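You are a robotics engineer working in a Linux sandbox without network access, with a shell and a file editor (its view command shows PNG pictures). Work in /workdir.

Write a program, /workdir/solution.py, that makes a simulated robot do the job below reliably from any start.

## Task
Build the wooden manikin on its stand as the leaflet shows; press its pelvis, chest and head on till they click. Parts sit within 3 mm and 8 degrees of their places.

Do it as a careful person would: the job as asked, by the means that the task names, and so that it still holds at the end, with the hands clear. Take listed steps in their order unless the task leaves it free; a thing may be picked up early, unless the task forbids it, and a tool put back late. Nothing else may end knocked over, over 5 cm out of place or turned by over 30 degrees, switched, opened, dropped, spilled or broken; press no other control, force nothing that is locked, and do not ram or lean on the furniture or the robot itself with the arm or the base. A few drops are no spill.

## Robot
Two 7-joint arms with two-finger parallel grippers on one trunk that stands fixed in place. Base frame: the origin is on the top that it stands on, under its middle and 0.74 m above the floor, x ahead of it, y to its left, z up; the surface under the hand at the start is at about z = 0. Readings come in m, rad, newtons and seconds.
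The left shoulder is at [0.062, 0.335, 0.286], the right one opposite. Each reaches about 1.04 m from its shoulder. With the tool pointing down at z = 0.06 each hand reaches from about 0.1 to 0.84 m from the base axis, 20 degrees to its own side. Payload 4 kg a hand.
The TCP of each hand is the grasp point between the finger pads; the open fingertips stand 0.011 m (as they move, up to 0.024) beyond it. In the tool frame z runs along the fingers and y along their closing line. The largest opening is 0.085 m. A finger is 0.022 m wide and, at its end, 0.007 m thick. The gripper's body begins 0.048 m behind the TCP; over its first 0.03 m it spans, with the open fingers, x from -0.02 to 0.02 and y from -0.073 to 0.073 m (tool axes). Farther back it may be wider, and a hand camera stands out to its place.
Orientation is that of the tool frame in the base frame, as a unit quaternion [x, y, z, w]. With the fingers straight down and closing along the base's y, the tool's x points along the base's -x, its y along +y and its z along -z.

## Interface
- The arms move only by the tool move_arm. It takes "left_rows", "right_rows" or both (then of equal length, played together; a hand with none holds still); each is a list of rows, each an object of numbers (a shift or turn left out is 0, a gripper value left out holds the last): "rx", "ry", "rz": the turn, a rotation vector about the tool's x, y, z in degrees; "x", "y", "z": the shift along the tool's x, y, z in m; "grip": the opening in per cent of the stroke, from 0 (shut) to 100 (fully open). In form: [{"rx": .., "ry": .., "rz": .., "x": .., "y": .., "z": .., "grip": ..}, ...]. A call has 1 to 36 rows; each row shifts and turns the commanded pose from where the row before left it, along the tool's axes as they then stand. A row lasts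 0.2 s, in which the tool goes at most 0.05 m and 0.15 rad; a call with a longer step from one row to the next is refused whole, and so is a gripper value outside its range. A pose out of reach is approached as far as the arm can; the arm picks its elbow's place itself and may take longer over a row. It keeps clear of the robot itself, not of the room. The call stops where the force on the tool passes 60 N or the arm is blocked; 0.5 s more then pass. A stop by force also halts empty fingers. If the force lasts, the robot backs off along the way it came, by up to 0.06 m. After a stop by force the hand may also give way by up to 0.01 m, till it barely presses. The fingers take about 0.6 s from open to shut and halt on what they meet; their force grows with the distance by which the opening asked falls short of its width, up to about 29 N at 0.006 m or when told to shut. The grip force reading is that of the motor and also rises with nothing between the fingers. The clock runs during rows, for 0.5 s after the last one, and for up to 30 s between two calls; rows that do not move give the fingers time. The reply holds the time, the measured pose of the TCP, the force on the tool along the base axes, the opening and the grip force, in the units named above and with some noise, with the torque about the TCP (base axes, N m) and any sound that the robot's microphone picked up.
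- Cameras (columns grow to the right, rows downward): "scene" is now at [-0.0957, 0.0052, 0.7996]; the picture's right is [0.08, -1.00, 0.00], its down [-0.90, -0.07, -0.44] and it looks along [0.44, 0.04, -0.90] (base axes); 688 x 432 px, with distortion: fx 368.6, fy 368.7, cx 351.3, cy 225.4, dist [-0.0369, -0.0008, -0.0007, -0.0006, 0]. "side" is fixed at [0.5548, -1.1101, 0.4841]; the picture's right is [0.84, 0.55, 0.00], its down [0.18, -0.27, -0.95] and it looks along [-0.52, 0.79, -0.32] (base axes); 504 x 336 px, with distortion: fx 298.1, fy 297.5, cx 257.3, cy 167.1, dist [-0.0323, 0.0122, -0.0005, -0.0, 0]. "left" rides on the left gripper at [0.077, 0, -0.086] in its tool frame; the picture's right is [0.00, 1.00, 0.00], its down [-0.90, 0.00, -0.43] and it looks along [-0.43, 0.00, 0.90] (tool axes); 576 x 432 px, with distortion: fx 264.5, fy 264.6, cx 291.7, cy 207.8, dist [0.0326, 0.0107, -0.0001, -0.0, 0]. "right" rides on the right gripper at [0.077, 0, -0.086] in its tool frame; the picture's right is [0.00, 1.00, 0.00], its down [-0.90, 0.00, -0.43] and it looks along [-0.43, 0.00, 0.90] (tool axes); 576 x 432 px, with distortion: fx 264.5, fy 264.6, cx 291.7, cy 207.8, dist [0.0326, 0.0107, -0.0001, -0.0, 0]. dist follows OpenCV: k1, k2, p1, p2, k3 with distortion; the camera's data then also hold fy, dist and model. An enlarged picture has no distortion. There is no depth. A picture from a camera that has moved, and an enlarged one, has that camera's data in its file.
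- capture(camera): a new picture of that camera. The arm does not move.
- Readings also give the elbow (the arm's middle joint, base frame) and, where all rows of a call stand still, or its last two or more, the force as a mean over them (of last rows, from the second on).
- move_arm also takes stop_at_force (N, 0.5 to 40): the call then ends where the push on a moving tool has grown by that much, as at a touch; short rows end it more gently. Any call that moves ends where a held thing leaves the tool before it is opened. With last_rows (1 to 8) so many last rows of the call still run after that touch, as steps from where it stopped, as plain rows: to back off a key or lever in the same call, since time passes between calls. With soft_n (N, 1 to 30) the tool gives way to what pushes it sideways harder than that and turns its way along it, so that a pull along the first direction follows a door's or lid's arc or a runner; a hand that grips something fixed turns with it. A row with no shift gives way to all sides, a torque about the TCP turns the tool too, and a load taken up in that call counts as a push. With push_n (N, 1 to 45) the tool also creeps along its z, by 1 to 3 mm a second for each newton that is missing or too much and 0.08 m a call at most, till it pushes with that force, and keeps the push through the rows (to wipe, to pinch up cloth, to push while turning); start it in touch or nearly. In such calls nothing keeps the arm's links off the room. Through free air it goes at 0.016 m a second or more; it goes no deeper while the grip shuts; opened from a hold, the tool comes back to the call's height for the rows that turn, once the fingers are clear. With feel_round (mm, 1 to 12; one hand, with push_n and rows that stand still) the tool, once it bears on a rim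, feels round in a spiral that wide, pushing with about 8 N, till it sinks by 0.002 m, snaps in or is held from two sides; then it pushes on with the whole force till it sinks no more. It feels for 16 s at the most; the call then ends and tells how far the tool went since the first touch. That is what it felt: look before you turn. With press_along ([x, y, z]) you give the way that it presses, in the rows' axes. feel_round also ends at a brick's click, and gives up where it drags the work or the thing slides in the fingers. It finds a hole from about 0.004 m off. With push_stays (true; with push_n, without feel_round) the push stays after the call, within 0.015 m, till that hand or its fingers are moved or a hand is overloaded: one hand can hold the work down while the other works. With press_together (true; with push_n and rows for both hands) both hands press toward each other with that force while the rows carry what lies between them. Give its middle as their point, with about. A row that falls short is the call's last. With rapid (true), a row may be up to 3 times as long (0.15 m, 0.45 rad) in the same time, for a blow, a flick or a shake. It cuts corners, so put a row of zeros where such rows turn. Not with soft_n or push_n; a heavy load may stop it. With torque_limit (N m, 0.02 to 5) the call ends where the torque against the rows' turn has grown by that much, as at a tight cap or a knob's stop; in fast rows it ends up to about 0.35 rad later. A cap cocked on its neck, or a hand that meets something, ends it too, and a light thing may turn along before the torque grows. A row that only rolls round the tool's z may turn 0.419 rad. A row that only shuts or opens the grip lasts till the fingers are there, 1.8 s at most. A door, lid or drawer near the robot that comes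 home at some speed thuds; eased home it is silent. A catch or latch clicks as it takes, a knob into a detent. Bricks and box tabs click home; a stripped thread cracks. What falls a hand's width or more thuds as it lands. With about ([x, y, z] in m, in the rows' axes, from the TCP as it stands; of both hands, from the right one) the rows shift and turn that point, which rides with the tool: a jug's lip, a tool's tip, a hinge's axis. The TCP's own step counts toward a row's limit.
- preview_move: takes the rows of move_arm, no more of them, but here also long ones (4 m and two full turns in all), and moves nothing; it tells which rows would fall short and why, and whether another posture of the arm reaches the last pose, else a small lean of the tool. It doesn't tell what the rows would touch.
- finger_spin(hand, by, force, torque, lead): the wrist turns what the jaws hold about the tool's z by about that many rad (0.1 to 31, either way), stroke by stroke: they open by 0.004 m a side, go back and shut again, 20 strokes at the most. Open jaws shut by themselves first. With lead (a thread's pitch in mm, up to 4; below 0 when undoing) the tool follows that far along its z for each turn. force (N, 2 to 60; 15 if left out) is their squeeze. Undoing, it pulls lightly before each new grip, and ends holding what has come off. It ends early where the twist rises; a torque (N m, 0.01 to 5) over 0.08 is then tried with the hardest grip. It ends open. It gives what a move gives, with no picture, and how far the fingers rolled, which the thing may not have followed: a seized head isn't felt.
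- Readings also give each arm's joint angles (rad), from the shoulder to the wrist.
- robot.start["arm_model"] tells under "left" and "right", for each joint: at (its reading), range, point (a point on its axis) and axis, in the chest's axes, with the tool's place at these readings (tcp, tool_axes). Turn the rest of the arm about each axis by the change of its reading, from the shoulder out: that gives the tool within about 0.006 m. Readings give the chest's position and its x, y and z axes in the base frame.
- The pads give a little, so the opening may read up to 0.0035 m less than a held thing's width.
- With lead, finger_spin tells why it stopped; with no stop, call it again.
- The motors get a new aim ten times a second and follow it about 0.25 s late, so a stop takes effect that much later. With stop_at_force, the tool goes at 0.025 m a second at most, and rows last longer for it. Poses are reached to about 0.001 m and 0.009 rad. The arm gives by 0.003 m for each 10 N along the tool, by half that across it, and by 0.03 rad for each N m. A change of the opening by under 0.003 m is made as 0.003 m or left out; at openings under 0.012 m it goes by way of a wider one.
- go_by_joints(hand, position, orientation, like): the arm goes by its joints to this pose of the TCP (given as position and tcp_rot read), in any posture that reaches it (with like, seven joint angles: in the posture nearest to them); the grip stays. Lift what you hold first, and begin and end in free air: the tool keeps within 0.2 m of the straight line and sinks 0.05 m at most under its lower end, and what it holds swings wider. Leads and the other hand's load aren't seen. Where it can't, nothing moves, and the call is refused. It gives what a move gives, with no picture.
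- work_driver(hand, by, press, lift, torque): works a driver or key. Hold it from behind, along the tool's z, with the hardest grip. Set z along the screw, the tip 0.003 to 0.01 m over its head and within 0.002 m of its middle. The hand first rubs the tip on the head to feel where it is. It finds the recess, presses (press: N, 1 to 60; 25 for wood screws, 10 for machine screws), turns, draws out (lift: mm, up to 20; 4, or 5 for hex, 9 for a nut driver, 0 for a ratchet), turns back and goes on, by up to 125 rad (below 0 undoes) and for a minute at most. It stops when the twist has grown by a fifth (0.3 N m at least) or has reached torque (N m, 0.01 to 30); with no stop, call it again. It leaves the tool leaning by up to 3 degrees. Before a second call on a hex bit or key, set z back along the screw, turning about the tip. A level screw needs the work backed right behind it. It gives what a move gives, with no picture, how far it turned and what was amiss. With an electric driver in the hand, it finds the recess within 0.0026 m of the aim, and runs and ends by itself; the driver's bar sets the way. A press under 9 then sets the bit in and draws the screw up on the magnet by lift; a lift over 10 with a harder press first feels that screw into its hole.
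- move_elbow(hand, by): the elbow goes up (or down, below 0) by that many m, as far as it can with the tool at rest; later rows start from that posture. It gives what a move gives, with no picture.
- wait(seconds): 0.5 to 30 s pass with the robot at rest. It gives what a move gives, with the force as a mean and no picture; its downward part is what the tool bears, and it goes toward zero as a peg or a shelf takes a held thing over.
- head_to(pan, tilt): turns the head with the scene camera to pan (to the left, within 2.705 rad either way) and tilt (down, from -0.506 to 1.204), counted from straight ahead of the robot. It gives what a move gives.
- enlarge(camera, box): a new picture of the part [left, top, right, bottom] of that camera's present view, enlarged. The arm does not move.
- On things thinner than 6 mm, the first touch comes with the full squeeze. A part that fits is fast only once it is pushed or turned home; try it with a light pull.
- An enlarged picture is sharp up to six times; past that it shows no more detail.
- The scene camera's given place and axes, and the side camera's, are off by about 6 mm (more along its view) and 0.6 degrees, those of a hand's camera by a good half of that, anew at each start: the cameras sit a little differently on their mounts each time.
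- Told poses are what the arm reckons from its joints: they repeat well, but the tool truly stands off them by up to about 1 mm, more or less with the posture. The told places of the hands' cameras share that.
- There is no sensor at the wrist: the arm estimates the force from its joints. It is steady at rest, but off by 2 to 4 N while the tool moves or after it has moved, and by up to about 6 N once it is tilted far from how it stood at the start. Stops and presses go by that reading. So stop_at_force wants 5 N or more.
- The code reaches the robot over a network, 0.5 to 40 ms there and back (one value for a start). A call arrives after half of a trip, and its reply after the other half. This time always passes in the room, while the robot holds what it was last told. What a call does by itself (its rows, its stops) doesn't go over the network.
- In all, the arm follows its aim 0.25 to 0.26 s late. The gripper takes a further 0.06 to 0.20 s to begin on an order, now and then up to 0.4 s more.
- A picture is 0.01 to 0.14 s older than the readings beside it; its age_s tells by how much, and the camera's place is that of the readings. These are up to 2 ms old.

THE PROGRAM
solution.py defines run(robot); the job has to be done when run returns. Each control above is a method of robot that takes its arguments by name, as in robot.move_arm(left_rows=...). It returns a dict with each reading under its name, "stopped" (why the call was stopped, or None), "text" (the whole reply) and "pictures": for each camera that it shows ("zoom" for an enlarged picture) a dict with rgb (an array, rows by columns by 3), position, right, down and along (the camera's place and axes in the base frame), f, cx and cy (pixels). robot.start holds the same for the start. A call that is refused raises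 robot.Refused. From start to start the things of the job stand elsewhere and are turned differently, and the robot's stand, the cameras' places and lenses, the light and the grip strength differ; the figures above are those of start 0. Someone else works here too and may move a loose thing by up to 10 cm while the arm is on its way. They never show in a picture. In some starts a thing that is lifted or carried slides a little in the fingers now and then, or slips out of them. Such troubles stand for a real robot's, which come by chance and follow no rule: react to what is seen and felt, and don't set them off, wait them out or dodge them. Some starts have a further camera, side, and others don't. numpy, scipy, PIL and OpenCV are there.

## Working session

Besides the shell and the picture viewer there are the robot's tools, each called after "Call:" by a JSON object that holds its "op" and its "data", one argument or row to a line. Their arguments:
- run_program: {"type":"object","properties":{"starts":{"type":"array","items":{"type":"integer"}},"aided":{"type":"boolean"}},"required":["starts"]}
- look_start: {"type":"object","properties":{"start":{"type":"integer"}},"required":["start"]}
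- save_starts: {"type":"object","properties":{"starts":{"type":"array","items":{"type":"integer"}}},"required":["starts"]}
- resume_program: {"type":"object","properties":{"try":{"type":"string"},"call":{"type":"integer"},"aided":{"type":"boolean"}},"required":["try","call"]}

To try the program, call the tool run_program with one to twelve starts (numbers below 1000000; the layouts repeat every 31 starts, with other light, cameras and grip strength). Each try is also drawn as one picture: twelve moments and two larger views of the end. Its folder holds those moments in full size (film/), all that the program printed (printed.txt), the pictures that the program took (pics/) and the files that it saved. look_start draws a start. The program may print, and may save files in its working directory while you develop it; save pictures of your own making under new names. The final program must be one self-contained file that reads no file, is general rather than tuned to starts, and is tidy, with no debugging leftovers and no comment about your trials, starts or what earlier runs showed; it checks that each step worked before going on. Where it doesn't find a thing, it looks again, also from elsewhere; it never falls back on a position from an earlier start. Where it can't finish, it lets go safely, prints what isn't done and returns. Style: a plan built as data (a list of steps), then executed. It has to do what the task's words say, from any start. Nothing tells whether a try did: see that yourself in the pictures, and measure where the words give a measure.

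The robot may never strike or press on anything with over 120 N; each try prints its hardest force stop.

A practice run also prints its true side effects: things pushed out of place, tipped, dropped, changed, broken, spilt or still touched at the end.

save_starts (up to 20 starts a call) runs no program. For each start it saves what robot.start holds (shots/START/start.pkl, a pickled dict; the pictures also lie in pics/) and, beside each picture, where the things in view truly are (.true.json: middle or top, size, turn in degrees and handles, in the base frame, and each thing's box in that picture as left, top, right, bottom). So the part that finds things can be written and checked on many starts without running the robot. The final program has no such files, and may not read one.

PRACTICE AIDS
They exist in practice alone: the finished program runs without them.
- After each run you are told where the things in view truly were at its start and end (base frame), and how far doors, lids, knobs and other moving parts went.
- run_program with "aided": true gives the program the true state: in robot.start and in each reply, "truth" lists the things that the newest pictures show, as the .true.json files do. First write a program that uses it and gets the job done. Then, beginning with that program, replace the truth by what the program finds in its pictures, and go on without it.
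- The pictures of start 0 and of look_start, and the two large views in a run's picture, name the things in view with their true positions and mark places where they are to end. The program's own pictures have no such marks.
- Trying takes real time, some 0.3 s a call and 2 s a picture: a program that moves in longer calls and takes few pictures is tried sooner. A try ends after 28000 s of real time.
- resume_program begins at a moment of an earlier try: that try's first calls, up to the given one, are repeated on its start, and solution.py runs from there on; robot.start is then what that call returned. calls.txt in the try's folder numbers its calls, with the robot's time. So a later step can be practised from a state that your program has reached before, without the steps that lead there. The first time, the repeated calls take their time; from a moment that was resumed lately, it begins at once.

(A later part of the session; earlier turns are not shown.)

```bash
cd /workdir; sed -n 1,300p dev/h_job.py
```

```text
from g_plan import *


# ---------------------------------------------------------------- the plan

@dataclass(eq=False)
class Put:
    """Puts a part on the peg or pegs of the parts under it. Figures are in mm, in the stand's axes."""
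    kind: Kind
    side: float
    height: float
    peg: float                  # how far the peg stands up into the part
    on: tuple = ()              # the steps whose parts bear it; the stand, if none
    turned: bool = False
    snaps: bool = False
    drop: float = 0.6           # how far over its seat it is let go

    @property
    def seat(self):
        return frame(rot(EZ, np.pi * self.turned), np.array([self.side, 0, self.height]) * MM)

    def stack(self):
        """This step and all whose parts bear its part."""
        return {self}.union(*(below.stack() for below in self.on))

    def do(self, builder):
        return builder.put(self)

    def __str__(self):
        return f"put on the {('', 'left ', 'right ')[int(np.sign(self.side))]}{self.kind.name}"


@dataclass(eq=False)
class Press:
    """Presses a part home till it clicks."""
    put: Put

    def do(self, builder):
        return builder.press(self.put)

    def __str__(self):
        return f"press the {self.put.kind.name} till it clicks"


@dataclass(eq=False)
class Chore:
    """A step that handles no part."""
    words: str
    do: callable

    def __str__(self):
        return self.words


def make_plan():
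    feet = [Put(FOOT, side * 17, 0, 6.5) for side in (1, -1)]
    shins = [Put(SHIN, foot.side, 22, 10, (foot,)) for foot in feet]
    thighs = [Put(THIGH, shin.side, 83, 10, (shin,)) for shin in shins]
    pelvis = Put(PELVIS, 0, 146, 16, tuple(thighs), snaps=True)
    waist = Put(WAIST, 0, 179, 30, (pelvis,))
    chest = Put(CHEST, 0, 197, 12, (pelvis,), snaps=True)
    head = Put(HEAD, 0, 257, 11, (chest,), snaps=True)
    upper_arms = [Put(UPPER_ARM, side * 38, 235, 8.5, (chest,), side < 0) for side in (1, -1)]
    forearms = [Put(FOREARM, np.sign(upper.side) * 93, 236.1, 10, (upper,), drop=2.0) for upper in upper_arms]
    return [Chore("find the stand", Builder.get_ready), Chore("find the parts", Builder.survey),
            *feet, *shins, *thighs, pelvis, Press(pelvis), waist, chest, Press(chest), head, Press(head), *upper_arms, *forearms,
            Chore("look the figure over", Builder.inspect), Chore("take the hands away", Builder.leave)]


# ---------------------------------------------------------------- taking and setting down

def first_of(results):
    """Of results that are worked out as they are needed, the first that is not None."""
    return next(filter(None, results), None)


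def yaw_of(pose):
    return np.arctan2(pose[1, 0] - pose[0, 1], pose[0, 0] + pose[1, 1])


def nearest_twin(pose, kind, like):
    """Of the poses in which a part looks the same, the one that is turned most like another."""
    twins = pose @ symmetries(kind)
    return twins[np.einsum("nij,ij->n", twins[:, :3, :3], like[:3, :3]).argmax()]


def skew(pose, kind, like):
    """By what angle a part is turned from a pose, as far as that shows."""
    return norm(offset(nearest_twin(pose, kind, like), like)[3:]) if kind.turns else angle_between(pose[:3, 2], like[:3, 2])


def apart(a, b):
    """The farthest that a point of a part moves between two poses."""
    return norm(apply(a.pose, a.kind.core) - apply(b.pose, a.kind.core)).max()


def surroundings(body, margin=0.006):
    return body.middle + (body.skin[::20] - body.middle) * (1 + margin / body.kind.radius)


def likeliest(fits):
    """Of fits that are made as they are needed, the first, unless another is clearly better."""
    best = None
    for result in fits:
        if best is None or result.merit() > best.merit() + 10 + 0.1 * best.hits[:, 0].sum():
            best = result
        if best.accord() > 0.85:
            break
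    return best


SLIPS = [(turn * DEG, drop * MM) for turn in (0, 15, -15, 30, -30, 50, -50, 75, -75) for drop in (0, 4, 9)]


class Handler:
    """Takes loose parts and sets them down."""

    def __init__(self, room):
        self.room = room
        self.lay = None             # the downward direction, in its own axes, of the part last taken

    def others(self, *bodies):
        return [body for body in self.room.loose + self.room.built if body not in bodies]

    def check_unmoved(self, arm, part):
        """Makes sure that the parts round this one still lie where they were seen."""
        near = [body for body in self.room.loose if norm(body.middle - part.middle) < 0.17]
        view = self.room.look(arm, np.concatenate([surroundings(body) for body in near]))
        for body in near if view else []:
            points = apply(body.pose, body.kind.core)
            points = points[view.shows(points) & ~hidden(view.pose[:3, 3], points, view.screens, 0.004)]
            if len(points) > 0.5 * len(body.kind.core) and sample(view.wood, view.project(points)[None]).mean() < 0.5:
                raise Trouble(f"the {body.kind.name} is no longer where it was")

    def pick(self, grasp):
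        room, arm, part = self.room, grasp.arm, grasp.part
        room.park(room.other(arm))
        arm.grip(grasp.gap)
        above, stage, tool = way_in(part.pose @ inverse(grasp.grip), hand_balls(grasp.gap), 0.045)
        arm.travel(grasp.posture, room.airspace(arm), above)
        self.check_unmoved(arm, part)
        views = [room.look(arm, surroundings(part))]
        arm.enter(stage)
        views.append(room.look(arm, surroundings(part)))
        result = fit([view for view in views if view], [part], [slack_at_rest(part) * (0.7, 0.7, 0.2, 0.3, 0.3, 0.4)], self.others(part))
        if result.support() < 0.5 or result.hits[-1, 0] < 0.4 * result.counts[-1, 0]:
            raise Trouble(f"the {part.kind.name} does not lie as it seemed to")
        seen = result.bodies[0]
        turn = np.clip(offset(seen.pose, part.pose)[5], -6 * DEG, 6 * DEG)
        tool = frame(rot(EZ, turn), seen.middle) @ shift(-part.middle) @ tool
        part.pose = seen.pose
        arm.slide(tool @ shift(-0.02 * EZ))
        arm.glide(tool, stop_at_force=8)
        room.missed.append(tool)
        if norm(arm.pose[:3, 3] - tool[:3, 3]) > 0.002:
            raise Trouble(f"the fingers met something beside the {part.kind.name}")
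        for gap in (grasp.width - 0.01, 0) if grasp.width > 0.025 else (0,):
            arm.grip(gap)
            if abs(arm.gap - grasp.width + 0.001) > 0.004:
                arm.grip(max(grasp.gap, arm.gap + 0.008))
                raise Trouble(f"the fingers did not close on the {part.kind.name}")
        room.missed.pop()
        grip = inverse(arm.pose) @ part.pose
        grip[1, 3] += place(grasp.grip, part.kind.middle)[1] - place(grip, part.kind.middle)[1]
        arm.load = Body(part.kind, grip)
        room.loose.remove(part)
        self.lay = -part.pose[2, :3]
        arm.trail = way_up(arm.aim, arm.tool_balls())[::-1]
        arm.slide(raised(arm.aim, 0.012), step=0.004)
        arm.withdraw()
        self.check_load(arm)

    def fit_load(self, arm, views):
        """The held part, in the tool's axes, as the views show it; it may have turned and sunk between the pads."""
        views = [view.within(arm.pose) for view in views if view]
        others = [Body(body.kind, inverse(arm.pose) @ body.pose) for body in self.others()]
        pinch, sag = shift((0, 0, finger_reach(arm.gap) - 0.008)), -arm.pose[2, :3] * (1, 0, 1)
        guesses = (shift(drop * sag) @ pinch @ frame(rot(EY, turn)) @ inverse(pinch) @ arm.load.pose for turn, drop in SLIPS)
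        best = likeliest(fit(views, [Body(arm.load.kind, pose)], [spread((1.5, 1, 1.5), (3, 8, 3))], others, 0.003, 6) for pose in guesses)
        return best.bodies[0] if best.accord() > 0.65 else arm.load

    def check_load(self, arm):
        """Looks how the part sits in the fingers now; if it seems to have slid, the other hand's camera has a say."""
        if not arm.holding:
            raise Trouble(f"the {arm.load.kind.name} has left the fingers")
        room, points = self.room, surroundings(arm.carried, 0.012)
        views = [room.look(arm, points)]
        load = self.fit_load(arm, views)
        if apart(load, arm.load) > 0.003:
            views.append(room.watch(room.other(arm), points, views))
            room.park(room.other(arm))
            load = self.fit_load(arm, views)
        arm.load = load

    def delivery(self, arm, target):
        """How the held part gets to the target, if need be with thinner margins than were planned; or None."""
        return first_of(Planner(self.room, arm, arm.carried, ease=ease).toward(target).deliver(arm.load.pose, arm.gap + 0.001) for ease in (0, 1))

    def bring(self, arm, target):
        """Carries the part till it hovers over the target, and gives the delivery."""
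        for _ in range(5):
            load, delivery = arm.load, self.delivery(arm, target)
            if delivery is None:
                break
            arm.travel(delivery.posture, self.room.airspace(arm), delivery.way[0])
            arm.enter(delivery.way[1])
            self.check_load(arm)
            if apart(arm.load, load) < 0.003:
                arm.enter(delivery.way[2])
                return delivery
            arm.withdraw()
        raise Trouble(f"the {arm.load.kind.name} cannot be brought to its place as it is held")

    def let_go(self, arm, gap):
        """Opens the fingers, and lays the hand's way out."""
        arm.grip(gap)
        arm.load = None
        arm.trail = way_in(arm.aim, hand_balls(gap), 0.05)[:2]

    def set_down(self, arm, target):
        room = self.room
        delivery = self.bring(arm, target)
        lowest = delivery.pose @ inverse(arm.load.pose)
        arm.glide(raised(lowest, max(-0.0003, 0.0005 - room.ground().gap_at(lowest, hand_balls(delivery.gap)))), step=0.002, stop_at_force=5)
        if not arm.holding:
            raise Trouble(f"the {arm.load.kind.name} has left the fingers")
        part = arm.carried
        room.loose.append(part)
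        self.let_go(arm, delivery.gap)
        arm.withdraw(1)
        views = [room.look(arm, surroundings(part, 0.012))]
        arm.withdraw()
        views.append(room.look(arm, surroundings(part, 0.012)))
        guesses = [Body(part.kind, laid(room, part.kind, part.middle, part.pose[:3, :3])), settled(room, part.kind, part.pose)]
        result = likeliest(fit([view for view in views if view], [guess], [slack_at_rest(guess) * (1, 1, 0.3, 0.5, 0.5, 1)], self.others(part))
                           for guess in guesses)
        if result.support() < 0.7:
            raise Trouble(f"the {part.kind.name} did not stay as it was set down")
        part.pose = result.bodies[0].pose

    def put_aside(self, arm):
        """Sets the held part down on any free spot."""
        self.check_load(arm)
        part = arm.carried
        for downs, lift, limit in (([self.lay], 0, 3), (part.kind.lays, 0, 5), ([self.lay], 0.003, 9), (part.kind.rests, 0.008, 20)):
            for _, rest in zip(range(100), resting_places(self.room, part, downs)):
                rest = Target(raised(rest.pose, lift), rest.rise, symmetries(part.kind))
                delivery = self.delivery(arm, rest)
                if delivery is not None and delivery.cost < limit:
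                    return self.set_down(arm, rest)
        raise Trouble(f"there is no place to set the {arm.load.kind.name} down")

    def free_hands(self):
        """Takes the hands back into the free air, and empties them."""
        for arm in self.room.arms:
            if not arm.holding:
                arm.load = None
            if arm.trail:
                self.room.make_way(arm)
                arm.withdraw()
        for arm in self.room.arms:
            if arm.holding:
                self.room.park(self.room.other(arm))
                self.put_aside(arm)


# ---------------------------------------------------------------- building

HOVER = 0.007       # over the peg while the part is measured
NEAR = 0.002        # over the peg while it is brought in line
ENTRY = 0.0035      # how far the peg is in when that is first checked
TOLERANCE, TURN_TOLERANCE = 0.003, 6.5 * DEG
POOR, HOPELESS = 10, 16         # costs of a grasp
PATIENCE = 6        # troubles that one step may have
MISHAPS = (Trouble, ArithmeticError, LookupError, ValueError, cv2.error)


class Builder(Handler):
    """Carries out the plan's steps."""

    def __init__(self, room, plan):
        super().__init__(room)
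        self.plan, self.done = plan, set()
        self.placed = {}            # for each step the part that it has put on
        self.clicks = {}            # for each step that was begun how many clicks were heard before it

    def pending(self):
        return [step for step in self.plan if step not in self.done]

    def get_ready(self):
        room = self.room
        room.raise_hands()
        room.find_stand()
        for arm in sorted(room.arms, key=lambda arm: -norm(arm.chain.shoulder - room.stand.middle)):
            room.calibrate(arm)

    def survey(self):
        self.room.survey([step.kind for step in self.plan if isinstance(step, Put) and step not in self.placed])

    def bearers(self, step):
```

```bash
cd /workdir; sed -n 300,600p dev/h_job.py
```

```text
    def bearers(self, step):
        return [self.placed[below] for below in step.on] or [self.room.stand]

    def place_of(self, step, bearers):
        """Where the step's part belongs, by where the things that bear it are."""
        seats = [below.seat for below in step.on] or [np.eye(4)]
        tips = [place(body.pose @ inverse(seat) @ step.seat, step.peg * MM * EZ) for body, seat in zip(bearers, seats)]
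        yaw = yaw_of(self.room.stand.pose @ step.seat)
        if bearers[0].kind in (STAND, PELVIS, CHEST):
            bearer_yaw = yaw_of(bearers[0].pose @ inverse(seats[0]) @ step.seat)
            yaw = bearer_yaw + np.clip(wrap(yaw - bearer_yaw), -DEG, DEG)
        lean = turn_onto(EZ, bearers[0].pose[:3, 2]) if bearers[0].kind is UPPER_ARM else np.eye(3)
        return frame(lean @ rot(EZ, yaw), np.mean(tips, 0)) @ shift(-step.peg * MM * EZ)

    def target_of(self, step):
        return Target(self.place_of(step, self.bearers(step)), step.peg * MM + HOVER, symmetries(step.kind))

    def choose(self, step, target, tries):
        """A grasp that brings a part of the step's kind to its place, or at least to where that gets easier."""
        parts = [body for body in self.room.loose if body.kind is step.kind]
        if not parts:
            raise Trouble(f"no {step.kind.name} is to be seen")
        room, spots = self.room, [target.pose[:3, 3]] + [part.middle for part in parts]
        distances = {body: norm((body.middle - spots)[:, :2]).min() for body in room.loose if body not in parts}
        neighbours = sorted((body for body in distances if distances[body] < 0.15), key=distances.get)[:4]
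        best = None
        for ease, body in [(0, None), (1, None)] + [(1, body) for body in neighbours]:
            if best is None or best.cost > POOR:
                limit = HOPELESS if best is None else best.cost - 2
                best = (self.clearing(body, parts, target, limit) if body else best_move(room, parts, target, limit, ease=ease)) or best
        movable = deque(parts + neighbours)
        movable.rotate(-tries)
        best = best or first_of(best_detour(room, body, None, 2 * HOPELESS, ease=1) for body in movable)
        if best is None:
            raise Trouble(f"no hand can take the {step.kind.name}")
        return best

    def clearing(self, body, parts, target, limit):
        """A grasp that moves a neighbour out of the way, if that helps one of the parts to the target; or None."""
        then = best_move(self.room, parts, target, limit, [body], ease=1)
        first = then and best_detour(self.room, body, None, limit - then.cost)
        if first:
            first.cost += then.cost
        return first

    def joint_points(self, step, part):
        """Points of a part and of what bears it, as far as they lie round the joint."""
        points = np.concatenate([surroundings(body) for body in [part] + self.bearers(step)])
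        return points[norm(points - part.pose[:3, 3]) < 0.06]

    def measure(self, step, part, bearers, views, slack):
        """Fits a part and what bears it to the same pictures."""
        spreads = [slack] + [spread(1, 0.2 if body.kind is STAND else (0.7, 0.7, 1.5)) for body in bearers]
        others = self.others(self.placed.get(step), *self.bearers(step))
        return fit([view for view in views if view], [part] + bearers, spreads, others, 0.003)

    def sight(self, arm, step):
        """Measures the hovering part against its peg, from as many sides as it takes."""
        room, part, watcher = self.room, arm.carried, self.room.other(arm)
        points = self.joint_points(step, part)
        seated = raised(arm.aim, -step.peg * MM - HOVER)
        keep_off = np.concatenate([np.c_[apply(pose, HAND_BULK[:, :3]), HAND_BULK[:, 3]] for pose in (seated, seated @ shift(-0.05 * EZ))])
        peg = place(room.stand.pose, (np.array([step.on[0].side if len(step.on) > 1 else step.side, 0, step.height + step.peg])) * MM)
        views, slack = [], spread((1.5, 1.5, 2.5), 4)
        for _ in range(5):
            views += filter(None, [room.watch(watcher, points, views, keep_off)])
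            both = views + [room.look(arm, points)]
            result = self.measure(step, part, self.bearers(step), both, slack)
            if result.accord() < 0.7:
                slid = Body(step.kind, arm.pose @ self.fit_load(arm, both).pose)
                result = self.measure(step, slid, self.bearers(step), both, slack)
            if len(views) == 3 or min(result.accord(0), result.accord(1)) > 0.7 and result.doubt(peg) < 0.0001 + step.kind.play / 5:
                break
        if min(result.accord(0), result.accord(1)) < 0.45:
            raise Trouble(f"the {step.kind.name} or its peg is not where it should be")
        return result

    def settle(self, arm, goal, play):
        """Brings the held part's mouth over the goal more finely than the arm's least step, by trying till it lands well."""
        start, origin = arm.exact_pose(), arm.pose
        aim, mouth, detour = goal @ inverse(arm.load.pose), arm.load.pose[:3, 3], []
        for tries in range(25):
            arm.slide(*detour, aim)
            now = arm.exact_pose()
            now = frame(now[:3, :3] @ start[:3, :3].T @ origin[:3, :3], origin[:3, 3] + now[:3, 3] - start[:3, 3])
            miss = (goal[:3, 3] - place(now, mouth)) * (1, 1, 0)
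            off = np.abs(miss) > play * (0.4 + 0.02 * tries)
            if not off.any():
                break
            aim = shift(0.4 * miss * off) @ aim
            detour = [shift(off * self.room.rng.uniform(0.0012, 0.003, 3) * self.room.rng.choice((-1, 1), 3)) @ aim]
        return now

    def height_left(self, arm, step, bearers):
        """How far the held part still stands over its seat."""
        if not arm.holding:
            raise Trouble(f"the {step.kind.name} has left the fingers")
        points = self.joint_points(step, arm.carried)
        part, *bearers = self.measure(step, arm.carried, bearers, [self.room.look(each, points) for each in self.room.arms],
                                      spread((0.5, 0.5, 2), 2)).bodies
        return part.pose[2, 3] - self.place_of(step, bearers)[2, 3]

    def thread(self, arm, step, feeling):
        """Lowers the hovering part over its peg; gives it as it will sit there, or None if it did not go on."""
        part, *bearers = self.sight(arm, step).bodies
        arm.load = Body(step.kind, inverse(arm.pose) @ part.pose)
        home = self.place_of(step, bearers)
        home = frame(rot(EZ, yaw_of(part.pose)), home[:3, 3]) if step.kind.turns == 0 else nearest_twin(home, step.kind, part.pose)
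        now = self.settle(arm, home @ shift((step.peg * MM + NEAR) * EZ), step.kind.play)
        left = place(now, arm.load.pose[:3, 3])[2] - home[2, 3]
        arm.trail.append(raised(arm.aim, HOVER - NEAR))
        for height in (step.peg * MM - ENTRY, step.drop * MM):
            if left > height + 0.0005:
                arm.glide(shift((height - left) * home[:3, 2]) @ arm.aim, step=0.003, stop_at_force=6)
                left = self.height_left(arm, step, bearers)
            if left > height + 0.0022 and feeling and arm.force[2] > 4:
                arm.push(8, feel_round=2, press_along=(-arm.pose[2, :3]).tolist())
                left = self.height_left(arm, step, bearers)
            if left > height + 0.0022:
                arm.withdraw(1)
                return None
        return Body(step.kind, home)

    def seat(self, arm, step, target):
        """Puts the held part on its peg and lets it go; gives views of it there."""
        room = self.room
        self.clicks[step] = room.link.clicks
        delivery = self.bring(arm, target)
        part = first_of(self.thread(arm, step, tries and step.kind is not FOREARM) for tries in range(4))
        if part is None:
            raise Trouble(f"the {step.kind.name} does not go on its peg")
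        self.note(step, part)
        self.let_go(arm, delivery.gap)
        arm.withdraw(1)
        views = [room.look(each, self.joint_points(step, part)) for each in room.arms]
        room.make_way(arm)
        arm.withdraw()
        return [view for view in views if view]

    def note(self, step, part):
        """Takes note that the step's part is on."""
        part.pose = nearest_twin(part.pose, step.kind, self.room.stand.pose @ step.seat)
        self.placed[step] = part
        self.room.built.append(part)

    def reopen(self, step):
        """Takes note that the step's part is not in its place."""
        self.room.built.remove(self.placed.pop(step))
        self.done -= {each for each in self.plan if getattr(each, "put", each) is step}

    def locate(self, step, part, views):
        """Fits a part on the figure; a forearm may be turned on its peg."""
        turns = (0, 30, -30, 60, -60, 90) if step.kind is FOREARM else (0,)
        guesses = (Body(step.kind, part.pose @ frame(rot(EZ, turn * DEG))) for turn in turns)
        slack = spread((0.7, 0.7, 2), (2, 2, 8 if step.kind is FOREARM else 2))
        return likeliest(self.measure(step, guess, self.bearers(step), views, slack) for guess in guesses)

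    def check_seat(self, step, views):
        """Tells whether a part sits as it should, with more views where it seems not to. One that sits askew counts as loose again."""
        room, part = self.room, self.placed[step]
        for arm in [None] + room.arms:
            if arm is not None:
                room.park(room.other(arm))
                views = views + list(filter(None, [room.watch(arm, surroundings(part), views)]))
            result = self.locate(step, part, views)
            seen, *bearers = result.bodies
            home = self.place_of(step, bearers)
            off = norm((seen.pose[:3, 3] - home[:3, 3]) * (1, 1, 0.5 if step.snaps else 1))
            right = off < TOLERANCE and skew(seen.pose, step.kind, home) < TURN_TOLERANCE
            if right and result.accord() > 0.7:
                break
        if result.accord() < 0.5:
            self.reopen(step)
            raise Trouble(f"the {step.kind.name} did not stay on its peg")
        part.pose = nearest_twin(seen.pose, step.kind, room.stand.pose @ step.seat)
        for body, fitted in zip(self.bearers(step), bearers):
            if body.kind is not STAND:
                body.pose = fitted.pose
        if not right:
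            self.reopen(step)
            room.loose.append(part)
        return right

    def put(self, step):
        """Brings a part to its place, if need be by way of another spot."""
        views = []
        for tries in range(8):
            if step in self.placed and self.check_seat(step, views):
                return
            target = self.target_of(step)
            grasp = self.choose(step, target, tries)
            self.pick(grasp)
            if grasp.target is target:
                views = self.seat(grasp.arm, step, target)
            else:
                self.set_down(grasp.arm, grasp.target)
        raise Trouble(f"the {step.kind.name} does not get to its place")

    def press(self, step):
        """Pushes on the part's top with the shut fingertips, harder and harder, till the click is heard."""
        room, part = self.room, self.placed[step]
        top = place(part.pose, part.kind.corners[:, 2].max() * EZ)
        tools = frame(rot(EZ, np.arange(24) * 15 * DEG) @ rot(EY, np.pi), top + (finger_reach(0) + 0.03) * EZ)
        for arm in sorted(room.arms, key=lambda arm: arm.rough_postures(tools, READY)[1].min()):
            room.park(room.other(arm))
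            arm.grip(0)
            if arm.visit(tools, np.zeros(len(tools)), room.airspace(arm)):
                break
        else:
            raise Trouble(f"no hand gets over the {part.kind.name}")
        arm.enter(raised(arm.aim, -0.027))
        for force in (12, 20, 28, 36, 44):
            arm.push(force)
            if room.link.clicks > self.clicks[step]:
                break
        arm.withdraw()
        if room.link.clicks == self.clicks[step]:
            views = [room.watch(arm, self.joint_points(step, part), [])]
            seen, *bearers = self.measure(step, part, self.bearers(step), views, spread((0.5, 0.5, 2), 2)).bodies
            if seen.pose[2, 3] - self.place_of(step, bearers)[2, 3] > 0.0006:
                raise Trouble(f"the {part.kind.name} does not click")
        part.pose[2, 3] = self.place_of(step, self.bearers(step))[2, 3]

    def review(self):
        """Looks at the figure, from more sides while a part is in doubt, and takes up again the steps whose parts are gone."""
        room, parts = self.room, dict(self.placed)
        for step in self.pending()[:1]:
            if step in self.clicks and step not in parts:
                parts[step] = Body(step.kind, self.target_of(step).pose)
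        views, unsure, fits = [], list(parts), {}
        for arm in room.arms * 2:
            if unsure:
                room.park(room.other(arm))
                views += filter(None, [room.watch(arm, np.concatenate([surroundings(parts[step]) for step in unsure]), views)])
                fits.update({step: self.locate(step, parts[step], views) for step in unsure})
                borne = {below for step in fits if fits[step].accord() > 0.72 for below in step.stack()}
                unsure = [step for step in unsure if step not in borne]
        gone = [step for step in unsure if any(below in unsure and fits[below].accord() < 0.4 for below in step.stack())]
        for step in parts:
            if step not in self.placed:
                if step not in unsure:
                    self.note(step, fits[step].bodies[0])
            elif step in gone:
                self.reopen(step)

    def inspect(self):
        """Makes sure that all parts are on, and that the forearms, which turn freely, have stayed as they were put."""
        count = len(self.placed)
        self.review()
        if len(self.placed) < count or not all(self.check_seat(step, []) for step in list(self.placed) if step.kind is FOREARM):
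            raise Trouble("a part has left its place")

    def leave(self):
        for arm in self.room.arms:
            self.room.park(arm)

    def recover(self):
        """After a trouble: frees the hands and looks at everything anew."""
        self.free_hands()
        if self.plan[0] in self.done:
            self.review()
            self.survey()

    def give_up(self):
        """Sets down what is held if that can be done, and says what is left."""
        for action in (self.free_hands, self.free_hands, self.leave):
            try:
                action()
            except MISHAPS as trouble:
                print(f"While letting go: {trouble}.")
        print("Not done: " + "; ".join(str(step) for step in self.pending()) + ".")

    def work(self):
        troubles, upset = Counter(), False
        while self.pending():
            step = self.pending()[0]
            try:
                if upset:
                    self.recover()
                    upset = False
                else:
                    step.do(self)
                    self.done.add(step)
            except MISHAPS as trouble:
                print(f"Trouble at '{step}': {trouble}.")
                troubles[step] += 1
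                upset = True
                if troubles[step] > PATIENCE:
                    return self.give_up()
        print("The manikin is built.")


def run(robot):
    Builder(Room(robot), make_plan()).work()
```

```bash
cd /workdir; cat dev/e_arm.py
```

```text
from d_survey import *


# ---------------------------------------------------------------- arms

class Trouble(Exception):
    """A step did not go as it should."""


class NoWay(Trouble):
    """A move cannot be made, and nothing has been met."""


class Chain:
    """Kinematics of one arm, from the model that the robot gives."""

    def __init__(self, model, chest):
        self.low, self.high = np.array(model["range"]).T
        points, axes = apply(chest, model["point"]), unit(model["axis"]) @ chest[:3, :3].T
        self.points, self.axes = np.zeros((7, 3)), np.zeros((7, 3))
        undo = np.eye(4)
        for i, reading in enumerate(model["at"]):
            self.points[i], self.axes[i] = place(undo, points[i]), undo[:3, :3] @ axes[i]
            back = rot(axes[i], -reading)
            undo = undo @ frame(back, points[i] - back @ points[i])
        tool = frame(Rotation.from_matrix(np.array(model["tool_axes"]).T).as_matrix(), model["tcp"])
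        self.tool = undo @ chest @ tool
        self.shoulder = np.r_[self.points[0, :2], self.points[1, 2]]
        self.upper, self.fore, self.wrist = np.diff(np.r_[self.points[[1, 3, 5], 2], self.tool[2, 3]])
        self.signs = np.sign(self.axes[:, 1] + self.axes[:, 2])

    def forward(self, q):
        """Tool poses, joint points and joint axes for a batch of postures."""
        pose = np.broadcast_to(np.eye(4), q.shape[:-1] + (4, 4))
        points, axes = [], []
        for i in range(7):
            points.append(place(pose, self.points[i]))
            axes.append(pose[..., :3, :3] @ self.axes[i])
            turn = rot(self.axes[i], q[..., i])
            pose = pose @ frame(turn, self.points[i] - turn @ self.points[i])
        return pose @ self.tool, np.stack(points, -2), np.stack(axes, -2)

    def postures(self, tools, swivels):
        """Closed-form postures (poses, choices, 7) for the given elbow swivels; NaN where out of reach."""
        def split(m, sign):
            return (np.arctan2(sign * m[..., 1, 2], sign * m[..., 0, 2]), sign * np.arccos(np.clip(m[..., 2, 2], -1, 1)),
                    np.arctan2(sign * m[..., 2, 1], -sign * m[..., 2, 0]))
        reach = tools[:, :3, 3] - self.wrist * tools[:, :3, 2] - self.shoulder
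        cosine = (norm(reach) ** 2 - self.upper ** 2 - self.fore ** 2) / (2 * self.upper * self.fore)
        elbow = np.where(np.abs(cosine) < 1, np.arccos(np.clip(cosine, -1, 1)), np.nan)
        lean = angle_between(reach, EZ) - np.arctan2(self.fore * np.sin(elbow), self.upper + self.fore * np.cos(elbow))
        upright = rot(EZ, np.arctan2(reach[:, 1], reach[:, 0])) @ rot(EY, lean)
        upper = rot(unit(reach)[:, None], swivels) @ upright[:, None]
        wrist = np.swapaxes(upper @ rot(EY, elbow)[:, None], -1, -2) @ (tools[:, None, :3, :3] @ self.tool[:3, :3].T)
        elbow = np.broadcast_to(elbow[:, None], upper.shape[:2])
        found = [np.stack(split(upper, a) + (elbow,) + split(wrist, b), -1) for a in (1, -1) for b in (1, -1)]
        return np.concatenate(found, 1) * self.signs

    def solve(self, tools, q, rounds=3):
        """The postures next to q that reach the poses, and by how much they miss them."""
        for i in range(rounds + 1):
            now, points, axes = self.forward(q)
            spin = np.cross(now[..., :3, :3], tools[..., :3, :3], axis=-2).sum(-1) / 2
            miss = np.concatenate([tools[..., :3, 3] - now[..., :3, 3], 0.3 * spin], -1)
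            if i == rounds:
                return q, norm(miss)
            rate = np.concatenate([np.cross(axes, now[..., None, :3, 3] - points), 0.3 * axes], -1)
            square = np.swapaxes(rate, -1, -2) @ rate + 1e-4 * np.eye(6)
            q = q + np.clip((rate @ np.linalg.solve(square, miss[..., None]))[..., 0], -0.4, 0.4)

    def slack(self, q):
        """How far the postures are from the nearest joint limit."""
        return np.nan_to_num(np.minimum(q - self.low, self.high - q).min(-1), nan=-1)


class Obstacles:
    """What a moving arm must keep off: boxes (pose, half sizes), spheres and points."""

    def __init__(self, boxes, balls=np.zeros((0, 4)), points=np.zeros((0, 3))):
        self.boxes, self.balls, self.tree = boxes, balls, cKDTree(points, balanced_tree=False, compact_nodes=False)

    def plus(self, boxes=(), balls=np.zeros((0, 4))):
        more = copy(self)
        more.boxes, more.balls = self.boxes + list(boxes), np.concatenate([self.balls, balls])
        return more

    def gap(self, centres, radii, enough=0.03):
        """The least free distance round each set of spheres, counted up to what is enough."""
        flat = centres.reshape(-1, 3)
        radii = np.broadcast_to(radii, centres.shape[:-1]).ravel()
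        near = np.empty(len(flat))
        for group, largest in ((radii <= 0.012, 0.012), (radii > 0.012, 0.06)):
            near[group] = self.tree.query(flat[group], eps=0.02, distance_upper_bound=largest + enough)[0]
        bound = radii.max() + enough
        low, high = flat.min(0) - bound, flat.max(0) + bound
        for pose, half in self.boxes:
            if (np.abs(pose[:3, 3] - (low + high) / 2) < np.abs(pose[:3, :3]) @ half + (high - low) / 2).all():
                x, y, z = np.abs(pose[:3, :3].T @ (flat - pose[:3, 3]).T) - half[:, None]
                outside = np.sqrt(np.maximum(x, 0) ** 2 + np.maximum(y, 0) ** 2 + np.maximum(z, 0) ** 2)
                near = np.minimum(near, outside + np.minimum(np.maximum(np.maximum(x, y), z), 0))
        close = self.balls[((self.balls[:, :3] + self.balls[:, 3:] > low) & (self.balls[:, :3] - self.balls[:, 3:] < high)).all(1)]
        if len(close):
            near = np.minimum(near, (cdist(close[:, :3], flat) - close[:, 3:]).min(0))
        return np.minimum((near - radii).reshape(centres.shape[:-1]).min(-1), enough)

    def gap_at(self, tools, balls, enough=0.03):
        return self.gap(apply(tools, balls[..., :3]), balls[..., 3], enough)


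class Link:
    """Calls the robot and keeps its latest readings."""

    def __init__(self, robot):
        self.robot, self.state = robot, dict(robot.start)
        self.clicks = 0

    def call(self, control, **arguments):
        try:
            reply = getattr(self.robot, control)(**arguments)
        except self.robot.Refused as refusal:
            raise NoWay(f"{control} was refused: {refusal}") from None
        self.state.update(reply)
        self.clicks += any(sound in str(reply.get("heard")) for sound in ("snap", "click"))
        return reply


class Camera:
    """One of the robot's cameras."""

    def __init__(self, link, name):
        self.link, self.name, self.lens = link, name, link.robot.start["pictures"][name]
        self.size = np.array(self.lens["rgb"].shape[1::-1])
        self.tint = np.zeros(2)

    def box_round(self, pose, points, margin=8):
        """The part of the raw picture in which the points show, or None."""
        local = apply(inverse(pose), points)
        rays = local[:, :2] / np.maximum(local[:, 2:], 0.01)
        squares = np.minimum(np.sum(rays ** 2, 1, keepdims=True), 2)
        bend = np.ravel(self.lens.get("dist", (0, 0)))
        pixels = rays * (1 + bend[0] * squares + bend[1] * squares ** 2) * self.lens["f"] + (self.lens["cx"], self.lens["cy"])
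        middle, half = (pixels.max(0) + pixels.min(0)) / 2, np.maximum(np.ptp(pixels, axis=0) / 2 + margin, self.size / 12)
        low, high = np.maximum(middle - half, 0), np.minimum(middle + half, self.size)
        return np.r_[low, high] if (high - low > 24).all() else None

    def halves(self):
        """The left and right part of the picture above the fingers."""
        return np.array([(0, 0, 0.53, 0.57), (0.47, 0, 1, 0.57)]) * np.tile(self.size, 2)

    def enlarge(self, box):
        return self.link.call("enlarge", camera=self.name, box=[int(edge) for edge in box])["pictures"]["zoom"]


TOLD_MOUNT = frame(rot(EY, -np.arcsin(0.43)) @ rot(EZ, np.pi / 2), (0.077, 0, -0.086))
SWIVELS = np.arange(-60, 61, 15) * DEG
JOINT_WEIGHTS = np.array([1.0, 1.0, 0.8, 0.8, 0.5, 0.6, 0.35])
HOME = np.array([-1.2, -0.05, 0, 1.6, 0, 1.4, np.pi / 2])
READY = np.array([0.3, 0.3, 0, 1.7, 0, 1.1, np.pi / 2])
FULL_GAP = 0.085
HAND_BODY = np.array([ball for ball in hand_balls(FULL_GAP) if ball[3] > 0.012])
HAND_BULK = np.r_[HAND_BODY, [(0, 0, 0.005, 0.025), (0, 0, -0.04, 0.03)],
                  [(0, side * y, z, radius) for side in (1, -1) for y, z, radius in ((0.036, 0, 0.026), (0.045, -0.045, 0.034))]]


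class Arm:
    """One arm with its gripper and camera."""

    def __init__(self, link, hand, rng):
        start = link.robot.start
        self.link, self.hand, self.rng = link, hand, rng
        self.chain = Chain(start["arm_model"][hand], frame(np.array(start["chest axes"]).T, start["chest position"]))
        self.camera, self.mount = Camera(link, hand), TOLD_MOUNT
        self.column = np.array([(*self.chain.shoulder[:2], z, 0.059 if z < 0.2 else 0.064) for z in np.linspace(0, self.chain.shoulder[2], 12)])
        self.aim = self.pose        # the pose last asked for
        self.load = None            # the part in the fingers, posed in the tool's axes
        self.trail = []             # the poses that lead back to the free air
        self.stops = []             # the postures that it has come through

    def reading(self, name):
        return np.array(self.link.state[f"{self.hand}_{name}"])

    @property
    def pose(self):
        return frame(Rotation.from_quat(self.reading("tcp_rot")).as_matrix(), self.reading("position"))

    @property
    def joints(self):
        return self.reading("joint angles")

    @property
    def gap(self):
        return float(self.reading("finger_gap"))

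    @property
    def force(self):
        return self.reading("contact_force")

    @property
    def carried(self):
        return Body(self.load.kind, self.pose @ self.load.pose)

    @property
    def holding(self):
        return self.load is not None and self.gap > 0.002 and self.reading("grip_force") > 8

    def exact_pose(self):
        """The tool's pose by the camera's told place: a little off, but without noise, so good for small differences."""
        return told_pose(self.link.call("capture", camera=self.hand)["pictures"][self.hand]) @ inverse(TOLD_MOUNT)

    # Where the arm's links are, and which postures serve.

    def tool_balls(self):
        balls = hand_balls(self.gap)
        return balls if self.load is None else np.concatenate([balls, carried_balls(self.load.kind, self.load.pose)])

    def link_balls(self, points):
        share = np.linspace(0, 1, 7)[:, None]
        return np.concatenate([points[..., None, a, :] * (1 - share) + points[..., None, a + 2, :] * share for a in (1, 3)], -2)

    def balls(self, joints=None, fine=False):
        """Spheres that cover the arm, as it stands or in another posture."""
        tool, points, _ = self.chain.forward(self.joints if joints is None else joints)
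        hand, links = hand_balls(self.gap) if fine else HAND_BULK, self.link_balls(points)
        return np.concatenate([np.c_[apply(self.pose if joints is None else tool, hand[:, :3]), hand[:, 3]],
                               np.c_[links, np.full(len(links), 0.058)], self.column])

    def clearance(self, postures, obstacles, balls):
        tools, points, _ = self.chain.forward(postures)
        hand, links = apply(tools, balls[:, :3]), self.link_balls(points)
        few = np.r_[np.flatnonzero(balls[:, 3] > 0.012), np.arange(0, len(balls), 6)]
        own = (norm(hand[:, few, None] - links[:, None, :7]) - balls[few, 3:] - 0.065).min((1, 2))
        return np.minimum.reduce([obstacles.gap(hand, balls[:, 3]), obstacles.gap(links[:, 4:], 0.06), own])

    def within_reach(self, tools):
        stretch = norm(place(tools, -self.chain.wrist * EZ) - self.chain.shoulder)
        return (stretch > 0.27) & (stretch < 0.73)

    def strain(self, postures):
        """How awkward the postures are."""
        return (0.4 * np.abs(postures[..., 2]) + 0.15 * np.abs(postures[..., 4]) + 4 * np.maximum(postures[..., 0] - 1.6, 0)
                + 3 * np.maximum(0.35 - self.chain.slack(postures), 0) + 3 * np.maximum(0.6 - postures[..., 3], 0))

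    def rough_postures(self, tools, near, swivels=SWIVELS, slack=0.1):
        """For each pose its closed-form postures and what they cost from near; inf for those that don't serve."""
        postures = self.chain.postures(tools, swivels)
        cost = self.strain(postures) + 0.3 * norm((postures - near) * JOINT_WEIGHTS)
        serves = (self.chain.slack(postures) > slack) & (np.abs(postures[..., 2]) < 1.9) & (postures[..., 3] > 0.35)
        return postures, np.where(serves, cost, np.inf)

    def posture_for(self, tools, obstacles, margin, slack):
        """The best posture for the first pose from which the arm also reaches the others, or None."""
        postures, cost = (found[0] for found in self.rough_postures(tools[:1], READY, slack=slack))
        for index in np.argsort(cost)[:4]:
            if np.isfinite(cost[index]):
                first = self.chain.solve(tools[0], postures[index])[0]
                solved, miss = self.chain.solve(tools, np.tile(first, (len(tools), 1)), 5)
                if miss.max() < 0.001 and self.chain.slack(solved).min() > 0.7 * slack and solved[:, 3].min() > 0.3:
                    if self.clearance(solved, obstacles, HAND_BODY).min() > margin:
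                        return first
        return None

    # Moves through free air.

    def route(self, goal, obstacles, direct=True):
        """Postures that lead to the goal, from a road map whose edges are checked as they are needed."""
        balls, ends = self.tool_balls(), np.array([self.joints, goal])
        room = self.clearance(ends, obstacles, balls)

        def clear(postures):
            needed = (room - 0.003 + 0.06 * cdist(postures * JOINT_WEIGHTS, ends * JOINT_WEIGHTS)).min(1)
            return self.clearance(postures, obstacles, balls) > np.minimum(needed, 0.02)

        def passable(a, b):
            postures = np.linspace(a, b, int(np.abs(a - b) @ JOINT_WEIGHTS / 0.025) + 3)
            return all(clear(postures[first::3]).all() for first in range(3))

        if direct and passable(*ends):
            return [goal]
        for scatter in (0.15, 0.3, 0.5, 0.8):
            share = np.clip(self.rng.uniform(-0.2, 1.2, (200, 1)), 0, 1)
            nodes = ends[0] + share * (ends[1] - ends[0]) + self.rng.normal(0, scatter, (200, 7))
            nodes = np.concatenate([np.reshape(self.stops[-12:] * direct, (-1, 7)), nodes])
            nodes = np.concatenate([ends, nodes[(self.chain.slack(nodes) > 0.06) & (nodes[:, 1] > -0.55) & (np.abs(nodes[:, 5]) < 1.85) & clear(nodes)]])
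            places = np.c_[nodes * JOINT_WEIGHTS, 4 * self.chain.forward(nodes)[0][:, :3, 3]]
            lengths, checked = cdist(places, places) + 0.2, {(0, 1): False}
            while len(checked) < 70:
                before = dijkstra(lengths, indices=0, return_predecessors=True)[1]
                path = [1]
                while path[0] > 0:
                    path.insert(0, before[path[0]])
                if path[0] < 0:
                    break
                for a, b in zip(path, path[1:]):
                    if (a, b) not in checked:
                        checked[a, b] = passable(nodes[a], nodes[b])
                    if not checked[a, b]:
                        lengths[a, b] = lengths[b, a] = 0
                        break
                else:
                    return list(nodes[path[1:]])
        raise NoWay(f"the {self.hand} arm has no free way")

    def jump(self, tool, posture):
        reply = self.link.call("go_by_joints", hand=self.hand, position=tool[:3, 3].tolist(),
                               orientation=Rotation.from_matrix(tool[:3, :3]).as_quat().tolist(), like=posture.tolist())
        self.aim = tool
        if reply["stopped"] or norm(self.pose[:3, 3] - tool[:3, 3]) > 0.01:
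            self.aim = self.pose
            raise Trouble(f"the {self.hand} arm was stopped on its way: {reply['stopped']}")

    def swing(self, start, goal, tool=None):
        """Goes along the straight line in the joints, in pieces that stay near a straight line in the room and that the robot accepts."""
        if np.abs(self.joints - start).max() > 0.5:
            raise NoWay(f"the {self.hand} arm has taken another posture")
        tools = self.chain.forward(np.linspace(start, goal, 21))[0]
        path = tools[:, :3, 3]
        if norm(path - np.linspace(path[0], path[-1], 21)).max() < 0.12 and path[:, 2].min() > path[[0, -1], 2].min() - 0.03:
            try:
                return self.jump(tools[-1] if tool is None else tool, goal)
            except NoWay:
                if np.abs(goal - start).max() < 0.2:
                    raise
        self.swing(start, (start + goal) / 2)
        self.swing((start + goal) / 2, goal, tool)

    def travel(self, goal, obstacles, tool=None):
        """Goes to a posture through free air; where the robot refuses a leg of the way, it tries another way."""
        if np.abs(goal - self.joints).max() < 0.15 and tool is None:
            return
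        for tries in range(5):
            stops = [self.joints] + self.route(goal, obstacles, direct=tries == 0)
            try:
                for i in range(1, len(stops)):
                    self.stops.append(stops[i - 1])
                    self.swing(stops[i - 1], stops[i], tool if i == len(stops) - 1 else None)
                return
            except NoWay:
                higher = raised(self.aim, 0.04)
                if obstacles.gap_at(higher, self.tool_balls()) > 0.02:
                    self.slide(higher, tolerance=0.05)
        raise NoWay(f"the {self.hand} arm finds no way")

    def visit(self, tools, costs, obstacles):
        """Goes to the cheapest of the poses that can be reached, and tells whether there was one."""
        balls, failures = self.tool_balls(), 0
        postures, strain = self.rough_postures(tools, self.joints)
        costs = costs[:, None] + strain
        order = np.argsort(costs, axis=None)[:min(np.isfinite(costs).sum(), 4000)]
        for first in range(0, len(order), 200):
            which, choice = np.unravel_index(order[first:first + 200], costs.shape)
            free = self.clearance(postures[which, choice], obstacles, HAND_BULK) > 0.02
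            for i, j in zip(which[free], choice[free]):
                if np.isfinite(costs[i, j]):
                    posture, miss = self.chain.solve(tools[i], postures[i, j])
                    if miss < 0.001 and self.chain.slack(posture) > 0.07 and self.clearance(posture[None], obstacles, balls)[0] > 0.02:
                        try:
                            self.travel(posture, obstacles, tools[i])
                            return True
                        except NoWay:
                            failures += 1
                            costs[norm((postures - posture) * JOINT_WEIGHTS) < 1.0] = np.inf
                            if failures == 3:
                                return False
        return False

    # Straight moves and the fingers.

    def glide(self, *goals, step=0.012, rest=0, **options):
        """Goes along straight lines through the goals, and gives the reply."""
        rows = []
        for goal in goals:
            for pose in line_of(self.aim, goal, step, 4 * DEG):
                change, self.aim = inverse(self.aim) @ pose, pose
                values = np.r_[change[:3, 3], rot_vector(change[:3, :3]) / DEG]
                rows.append(dict(zip(("x", "y", "z", "rx", "ry", "rz"), values.tolist())))
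        rows += [{"x": 0.0}] * rest
        for first in range(0, len(rows), 36):
            reply = self.link.call("move_arm", **{f"{self.hand}_rows": rows[first:first + 36]}, **options)
            if reply["stopped"]:
                self.aim = self.pose
                break
        return reply

    def slide(self, *goals, tolerance=0.003, **options):
        """A glide that must meet nothing."""
        for way in (goals, goals[-1:]):
            reply = self.glide(*way, **options)
            if not reply["stopped"] and norm(self.pose[:3, 3] - goals[-1][:3, 3]) < 0.003:
                return
            self.aim = self.pose
            if reply["stopped"] or norm(self.force) > 12:
                raise Trouble(f"the {self.hand} hand was stopped: {reply['stopped']}")
        if norm(self.pose[:3, 3] - goals[-1][:3, 3]) > tolerance:
            raise Trouble(f"the {self.hand} hand falls short of its goal")

    def push(self, force, **options):
        """Bears on what the hand touches with so many newtons."""
        self.glide(rest=10, push_n=force, **options)
        self.aim = self.pose

    def grip(self, gap):
        share = float(np.clip(100 * gap / FULL_GAP, 0, 100))
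        self.link.call("move_arm", **{f"{self.hand}_rows": [{"grip": share}, {"x": 0.0}]})

    def enter(self, *goals, **options):
        """A slide out of the free air, which can be retraced."""
        for goal in goals:
            self.trail.append(self.aim)
            self.slide(goal, **options)

    def withdraw(self, legs=None):
        """Retraces the trail, or so many legs of it."""
        for _ in range(legs or len(self.trail)):
            self.slide(self.trail[-1], tolerance=0.03)
            self.trail.pop()
```

```bash
cd /workdir/tmp; cat v1.py v2.py v3.py sv.py st.py ed.py; cat S.sh L.sh res.sh; cat ../dev/build.py
```

```text
from st import *
import pickle
from mont import mont
def views_of(run,n):
    d=pickle.load(open(f'/workdir/runs/{run}/sv{n}.pkl','rb'))
    V=[View(dict(rgb=v['rgb'],f=v['f'],cx=v['cx'],cy=v['cy']),v['pose'],v['tint'],v['screens']) for v in d['views']]
    return d,V
def crops(V,p,r=0.05,bodies=(),out='/tmp/m.jpg',n=8):
    ims=[]
    for v in V:
        if v.shows(np.array([p]))[0]:
            c=v.project(np.array([p]))[0]; h=r/v.pixel_size(np.array(p)); im=v.rgb[...,::-1].copy(); im=(255*(im/255.)**0.7).astype(np.uint8)
            M=np.array([[150/h,0,150-c[0]*150/h],[0,150/h,150-c[1]*150/h]]); im=cv2.warpAffine(im,M,(300,300),flags=cv2.INTER_CUBIC)
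            for b in bodies:
                q,_=outline(v,b,np.zeros(v.rgb.shape[:2],np.uint8))
                for u in v.project(q) if len(q) else []: cv2.circle(im,tuple((M@np.r_[u,1]).astype(int).tolist()),1,(0,255,0),-1)
            ims.append(im)
    mont(ims[:n],4,out,size=(300,300))
if __name__=='__main__':
    d,V=views_of(sys.argv[1],sys.argv[2]); crops(V,np.array([float(x) for x in sys.argv[3].split(',')]))
from v1 import *
np.set_printoptions(precision=2,suppress=True)
d,V=views_of(sys.argv[1],sys.argv[2]); y=d['stand'][1,3]
built=[Body(KINDS[k],p) for k,p in d['built']]; wanted=[KINDS[k] for k in d['wanted']]
grid=Grid((0.04-0.12,y-0.47-0.12),(0.52+0.06,y+0.42),0.002)
h=Hull(V,grid,built+[Body(KINDS[k],p) for k,p in d['loose']])
for c in h.lumps():
    P=h.points(c); print(len(c),P.min(0)*1e3,P.max(0)*1e3)
for xy in sys.argv[3:]:
    p=np.array([float(x) for x in xy.split(',')]); i,j=np.round((p[:2]-grid.point(np.array([0,0])))/grid.step).astype(int)
    print(h.value[i-3:i+4,j-3:j+4].max((0,1)))
    for v in V:
        q=np.array([[*p[:2],z] for z in (0.025,0.05,0.075)])
        if v.shows(q).any(): print('  ',v.pose[:3,3],v.shows(q),hidden(v.pose[:3,3],q,v.screens),sample(v.wood,v.project(q)[None]),sample(v.open,v.project(q)[None]))
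from v1 import *
np.set_printoptions(precision=2,suppress=True,linewidth=200)
d,V=views_of(sys.argv[1],sys.argv[2]); y=d['stand'][1,3]
built=[Body(KINDS[k],p) for k,p in d['built']]; wanted=[KINDS[k] for k in d['wanted']]
grid=Grid((0.04-0.12,y-0.47-0.12),(0.52+0.06,y+0.42),0.002)
known=built+[Body(KINDS[k],p) for k,p in d['loose']]
h=Hull(V,grid,known); p=np.array([float(x) for x in sys.argv[3].split(',')]); kind=getattr(F,sys.argv[4]); print(kind.volume*1e9)
for c in h.lumps():
    P=h.points(c)
    if norm(P.mean(0)[:2]-p)<0.03:
        G=h.guesses(c,[kind]); print(len(c),len(G))
        for s,g in G[:4]:
            r=fit(seeing(V,g),[g],[slack_at_rest(g)],known,0.004,6); print(s,g.middle*1e3,g.pose[2,:3],r.support(),r.accord(),r.hits[:,0],r.counts[:,0],r.bodies[0].middle*1e3)
            print([np.round(offset(a.pose,b.pose)[3:]/DEG,2) for a,b in zip(r.views,seeing(V,g))])
        if G: r=fit(seeing(V,G[0][1]),[G[0][1]],[slack_at_rest(G[0][1])],known,0.004,6); crops(seeing(V,G[0][1]),r.bodies[0].middle,bodies=r.bodies)
import sys,pickle,glob,json,time
sys.path[:0]=['/workdir/dev','/workdir/tmp']
from mont import mont
from c_vision import *
np.set_printoptions(precision=3,suppress=True,linewidth=170)
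def load(s):
    d=sorted(glob.glob(f'/workdir/runs/*_start{s}/survey.pkl'))[-1]
    S=pickle.load(open(d,'rb'))
    return [View(v,v['pose'],v['tint'],v['screens']) for v in S['views']],Body(STAND,S['stand'])
def truth(s):
    out={}
    for f in glob.glob(f'/workdir/shots/{s}/pics/*.true.json'):
        t=json.load(open(f))
        for x in t['things']: out[(x['name'],tuple(x['centre']))]=x
    return list(out.values())
import sys,time; sys.path.insert(0,'/workdir/dev')
import numpy as np, full as F, dbg
from full import *
def ld(run,name): return dbg.load(vars(F),f'/workdir/runs/{run}/states/{name}.pkl')
def sub(path,a,b,n=1):
    s=open(path).read(); assert s.count(a)>=1,(path,a); assert n==0 or s.count(a)==n,(path,a,s.count(a)); open(path,'w').write(s.replace(a,b))
def between(path,a,b,new):
    s=open(path).read(); assert s.count(a)==1,(a,s.count(a)); i=s.index(a); j=s.index(b,i+1) if b else len(s); open(path,'w').write(s[:i]+new+s[j:])
#!/bin/bash
# summary of a run: troubles, detours, costly grasps
for d in /workdir/runs/$1*; do echo "== $(basename $d)"; grep "PRINT\|CRASH\|NOVIEW\|ALT\|REFUSED\|reopen\|Traceback\|ODD\|rise8)\|cost\([4-9]\|[1-9][0-9]\)\." $d/log.txt | cut -c1-${2:-170}; done
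#!/bin/bash
awk -v a=$2 -v b=$3 '{c=substr($2,2)+0; if(c>=a && c<=b) print}' runs/$1/log.txt | grep -v "^.\{12\} *\(check_load\|choose\|let_go\|settle \|sight\|free_hands\|note\|bring\)" | cut -c1-${4:-200}
#!/bin/bash
# res.sh run state : write a solution.py that resumes from a dumped state
python /workdir/dev/build.py
cat > /workdir/solution.py <<X
import sys
sys.path.insert(0,'/workdir/dev')
import full, dbg
dbg.install(vars(full))
full.print=lambda *a: dbg.P('PRINT',*a)
def run(robot):
    b=dbg.load(vars(full),'/workdir/runs/$1/states/$2.pkl',robot)
    for arm in b.room.arms: arm.aim=arm.pose
    b.room.rng.random(${3:-0})
    try: b.work()
    except Exception as e:
        import traceback; dbg.P('CRASH',traceback.format_exc()); print('CRASH',repr(e))
    dbg.P('END')
X
import re,sys,shutil
parts=[]
for n in 'a_base b_shapes c_vision d_survey e_arm f_room g_plan h_job'.split():
    s=open(f'/workdir/dev/{n}.py').read()
    parts.append(re.sub(r'^from [a-h]_\w+ import \*\n+','',s).rstrip('\n')+'\n')
full='\n\n'.join(parts)
open('/workdir/dev/full.py','w').write(full)
if sys.argv[1:]==['final']: open('/workdir/solution.py','w').write(full)
else: open('/workdir/solution.py','w').write('''import sys
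sys.path.insert(0,'/workdir/dev')
import full, dbg
dbg.install(vars(full))
full.print=lambda *a: dbg.P('PRINT',*a)
def run(robot):
    try: full.run(robot)
    except Exception as e:
        import traceback; dbg.P('CRASH',traceback.format_exc()); print('CRASH',repr(e))
    dbg.P('END')
''')
print(full.count('\n'),'lines')
```

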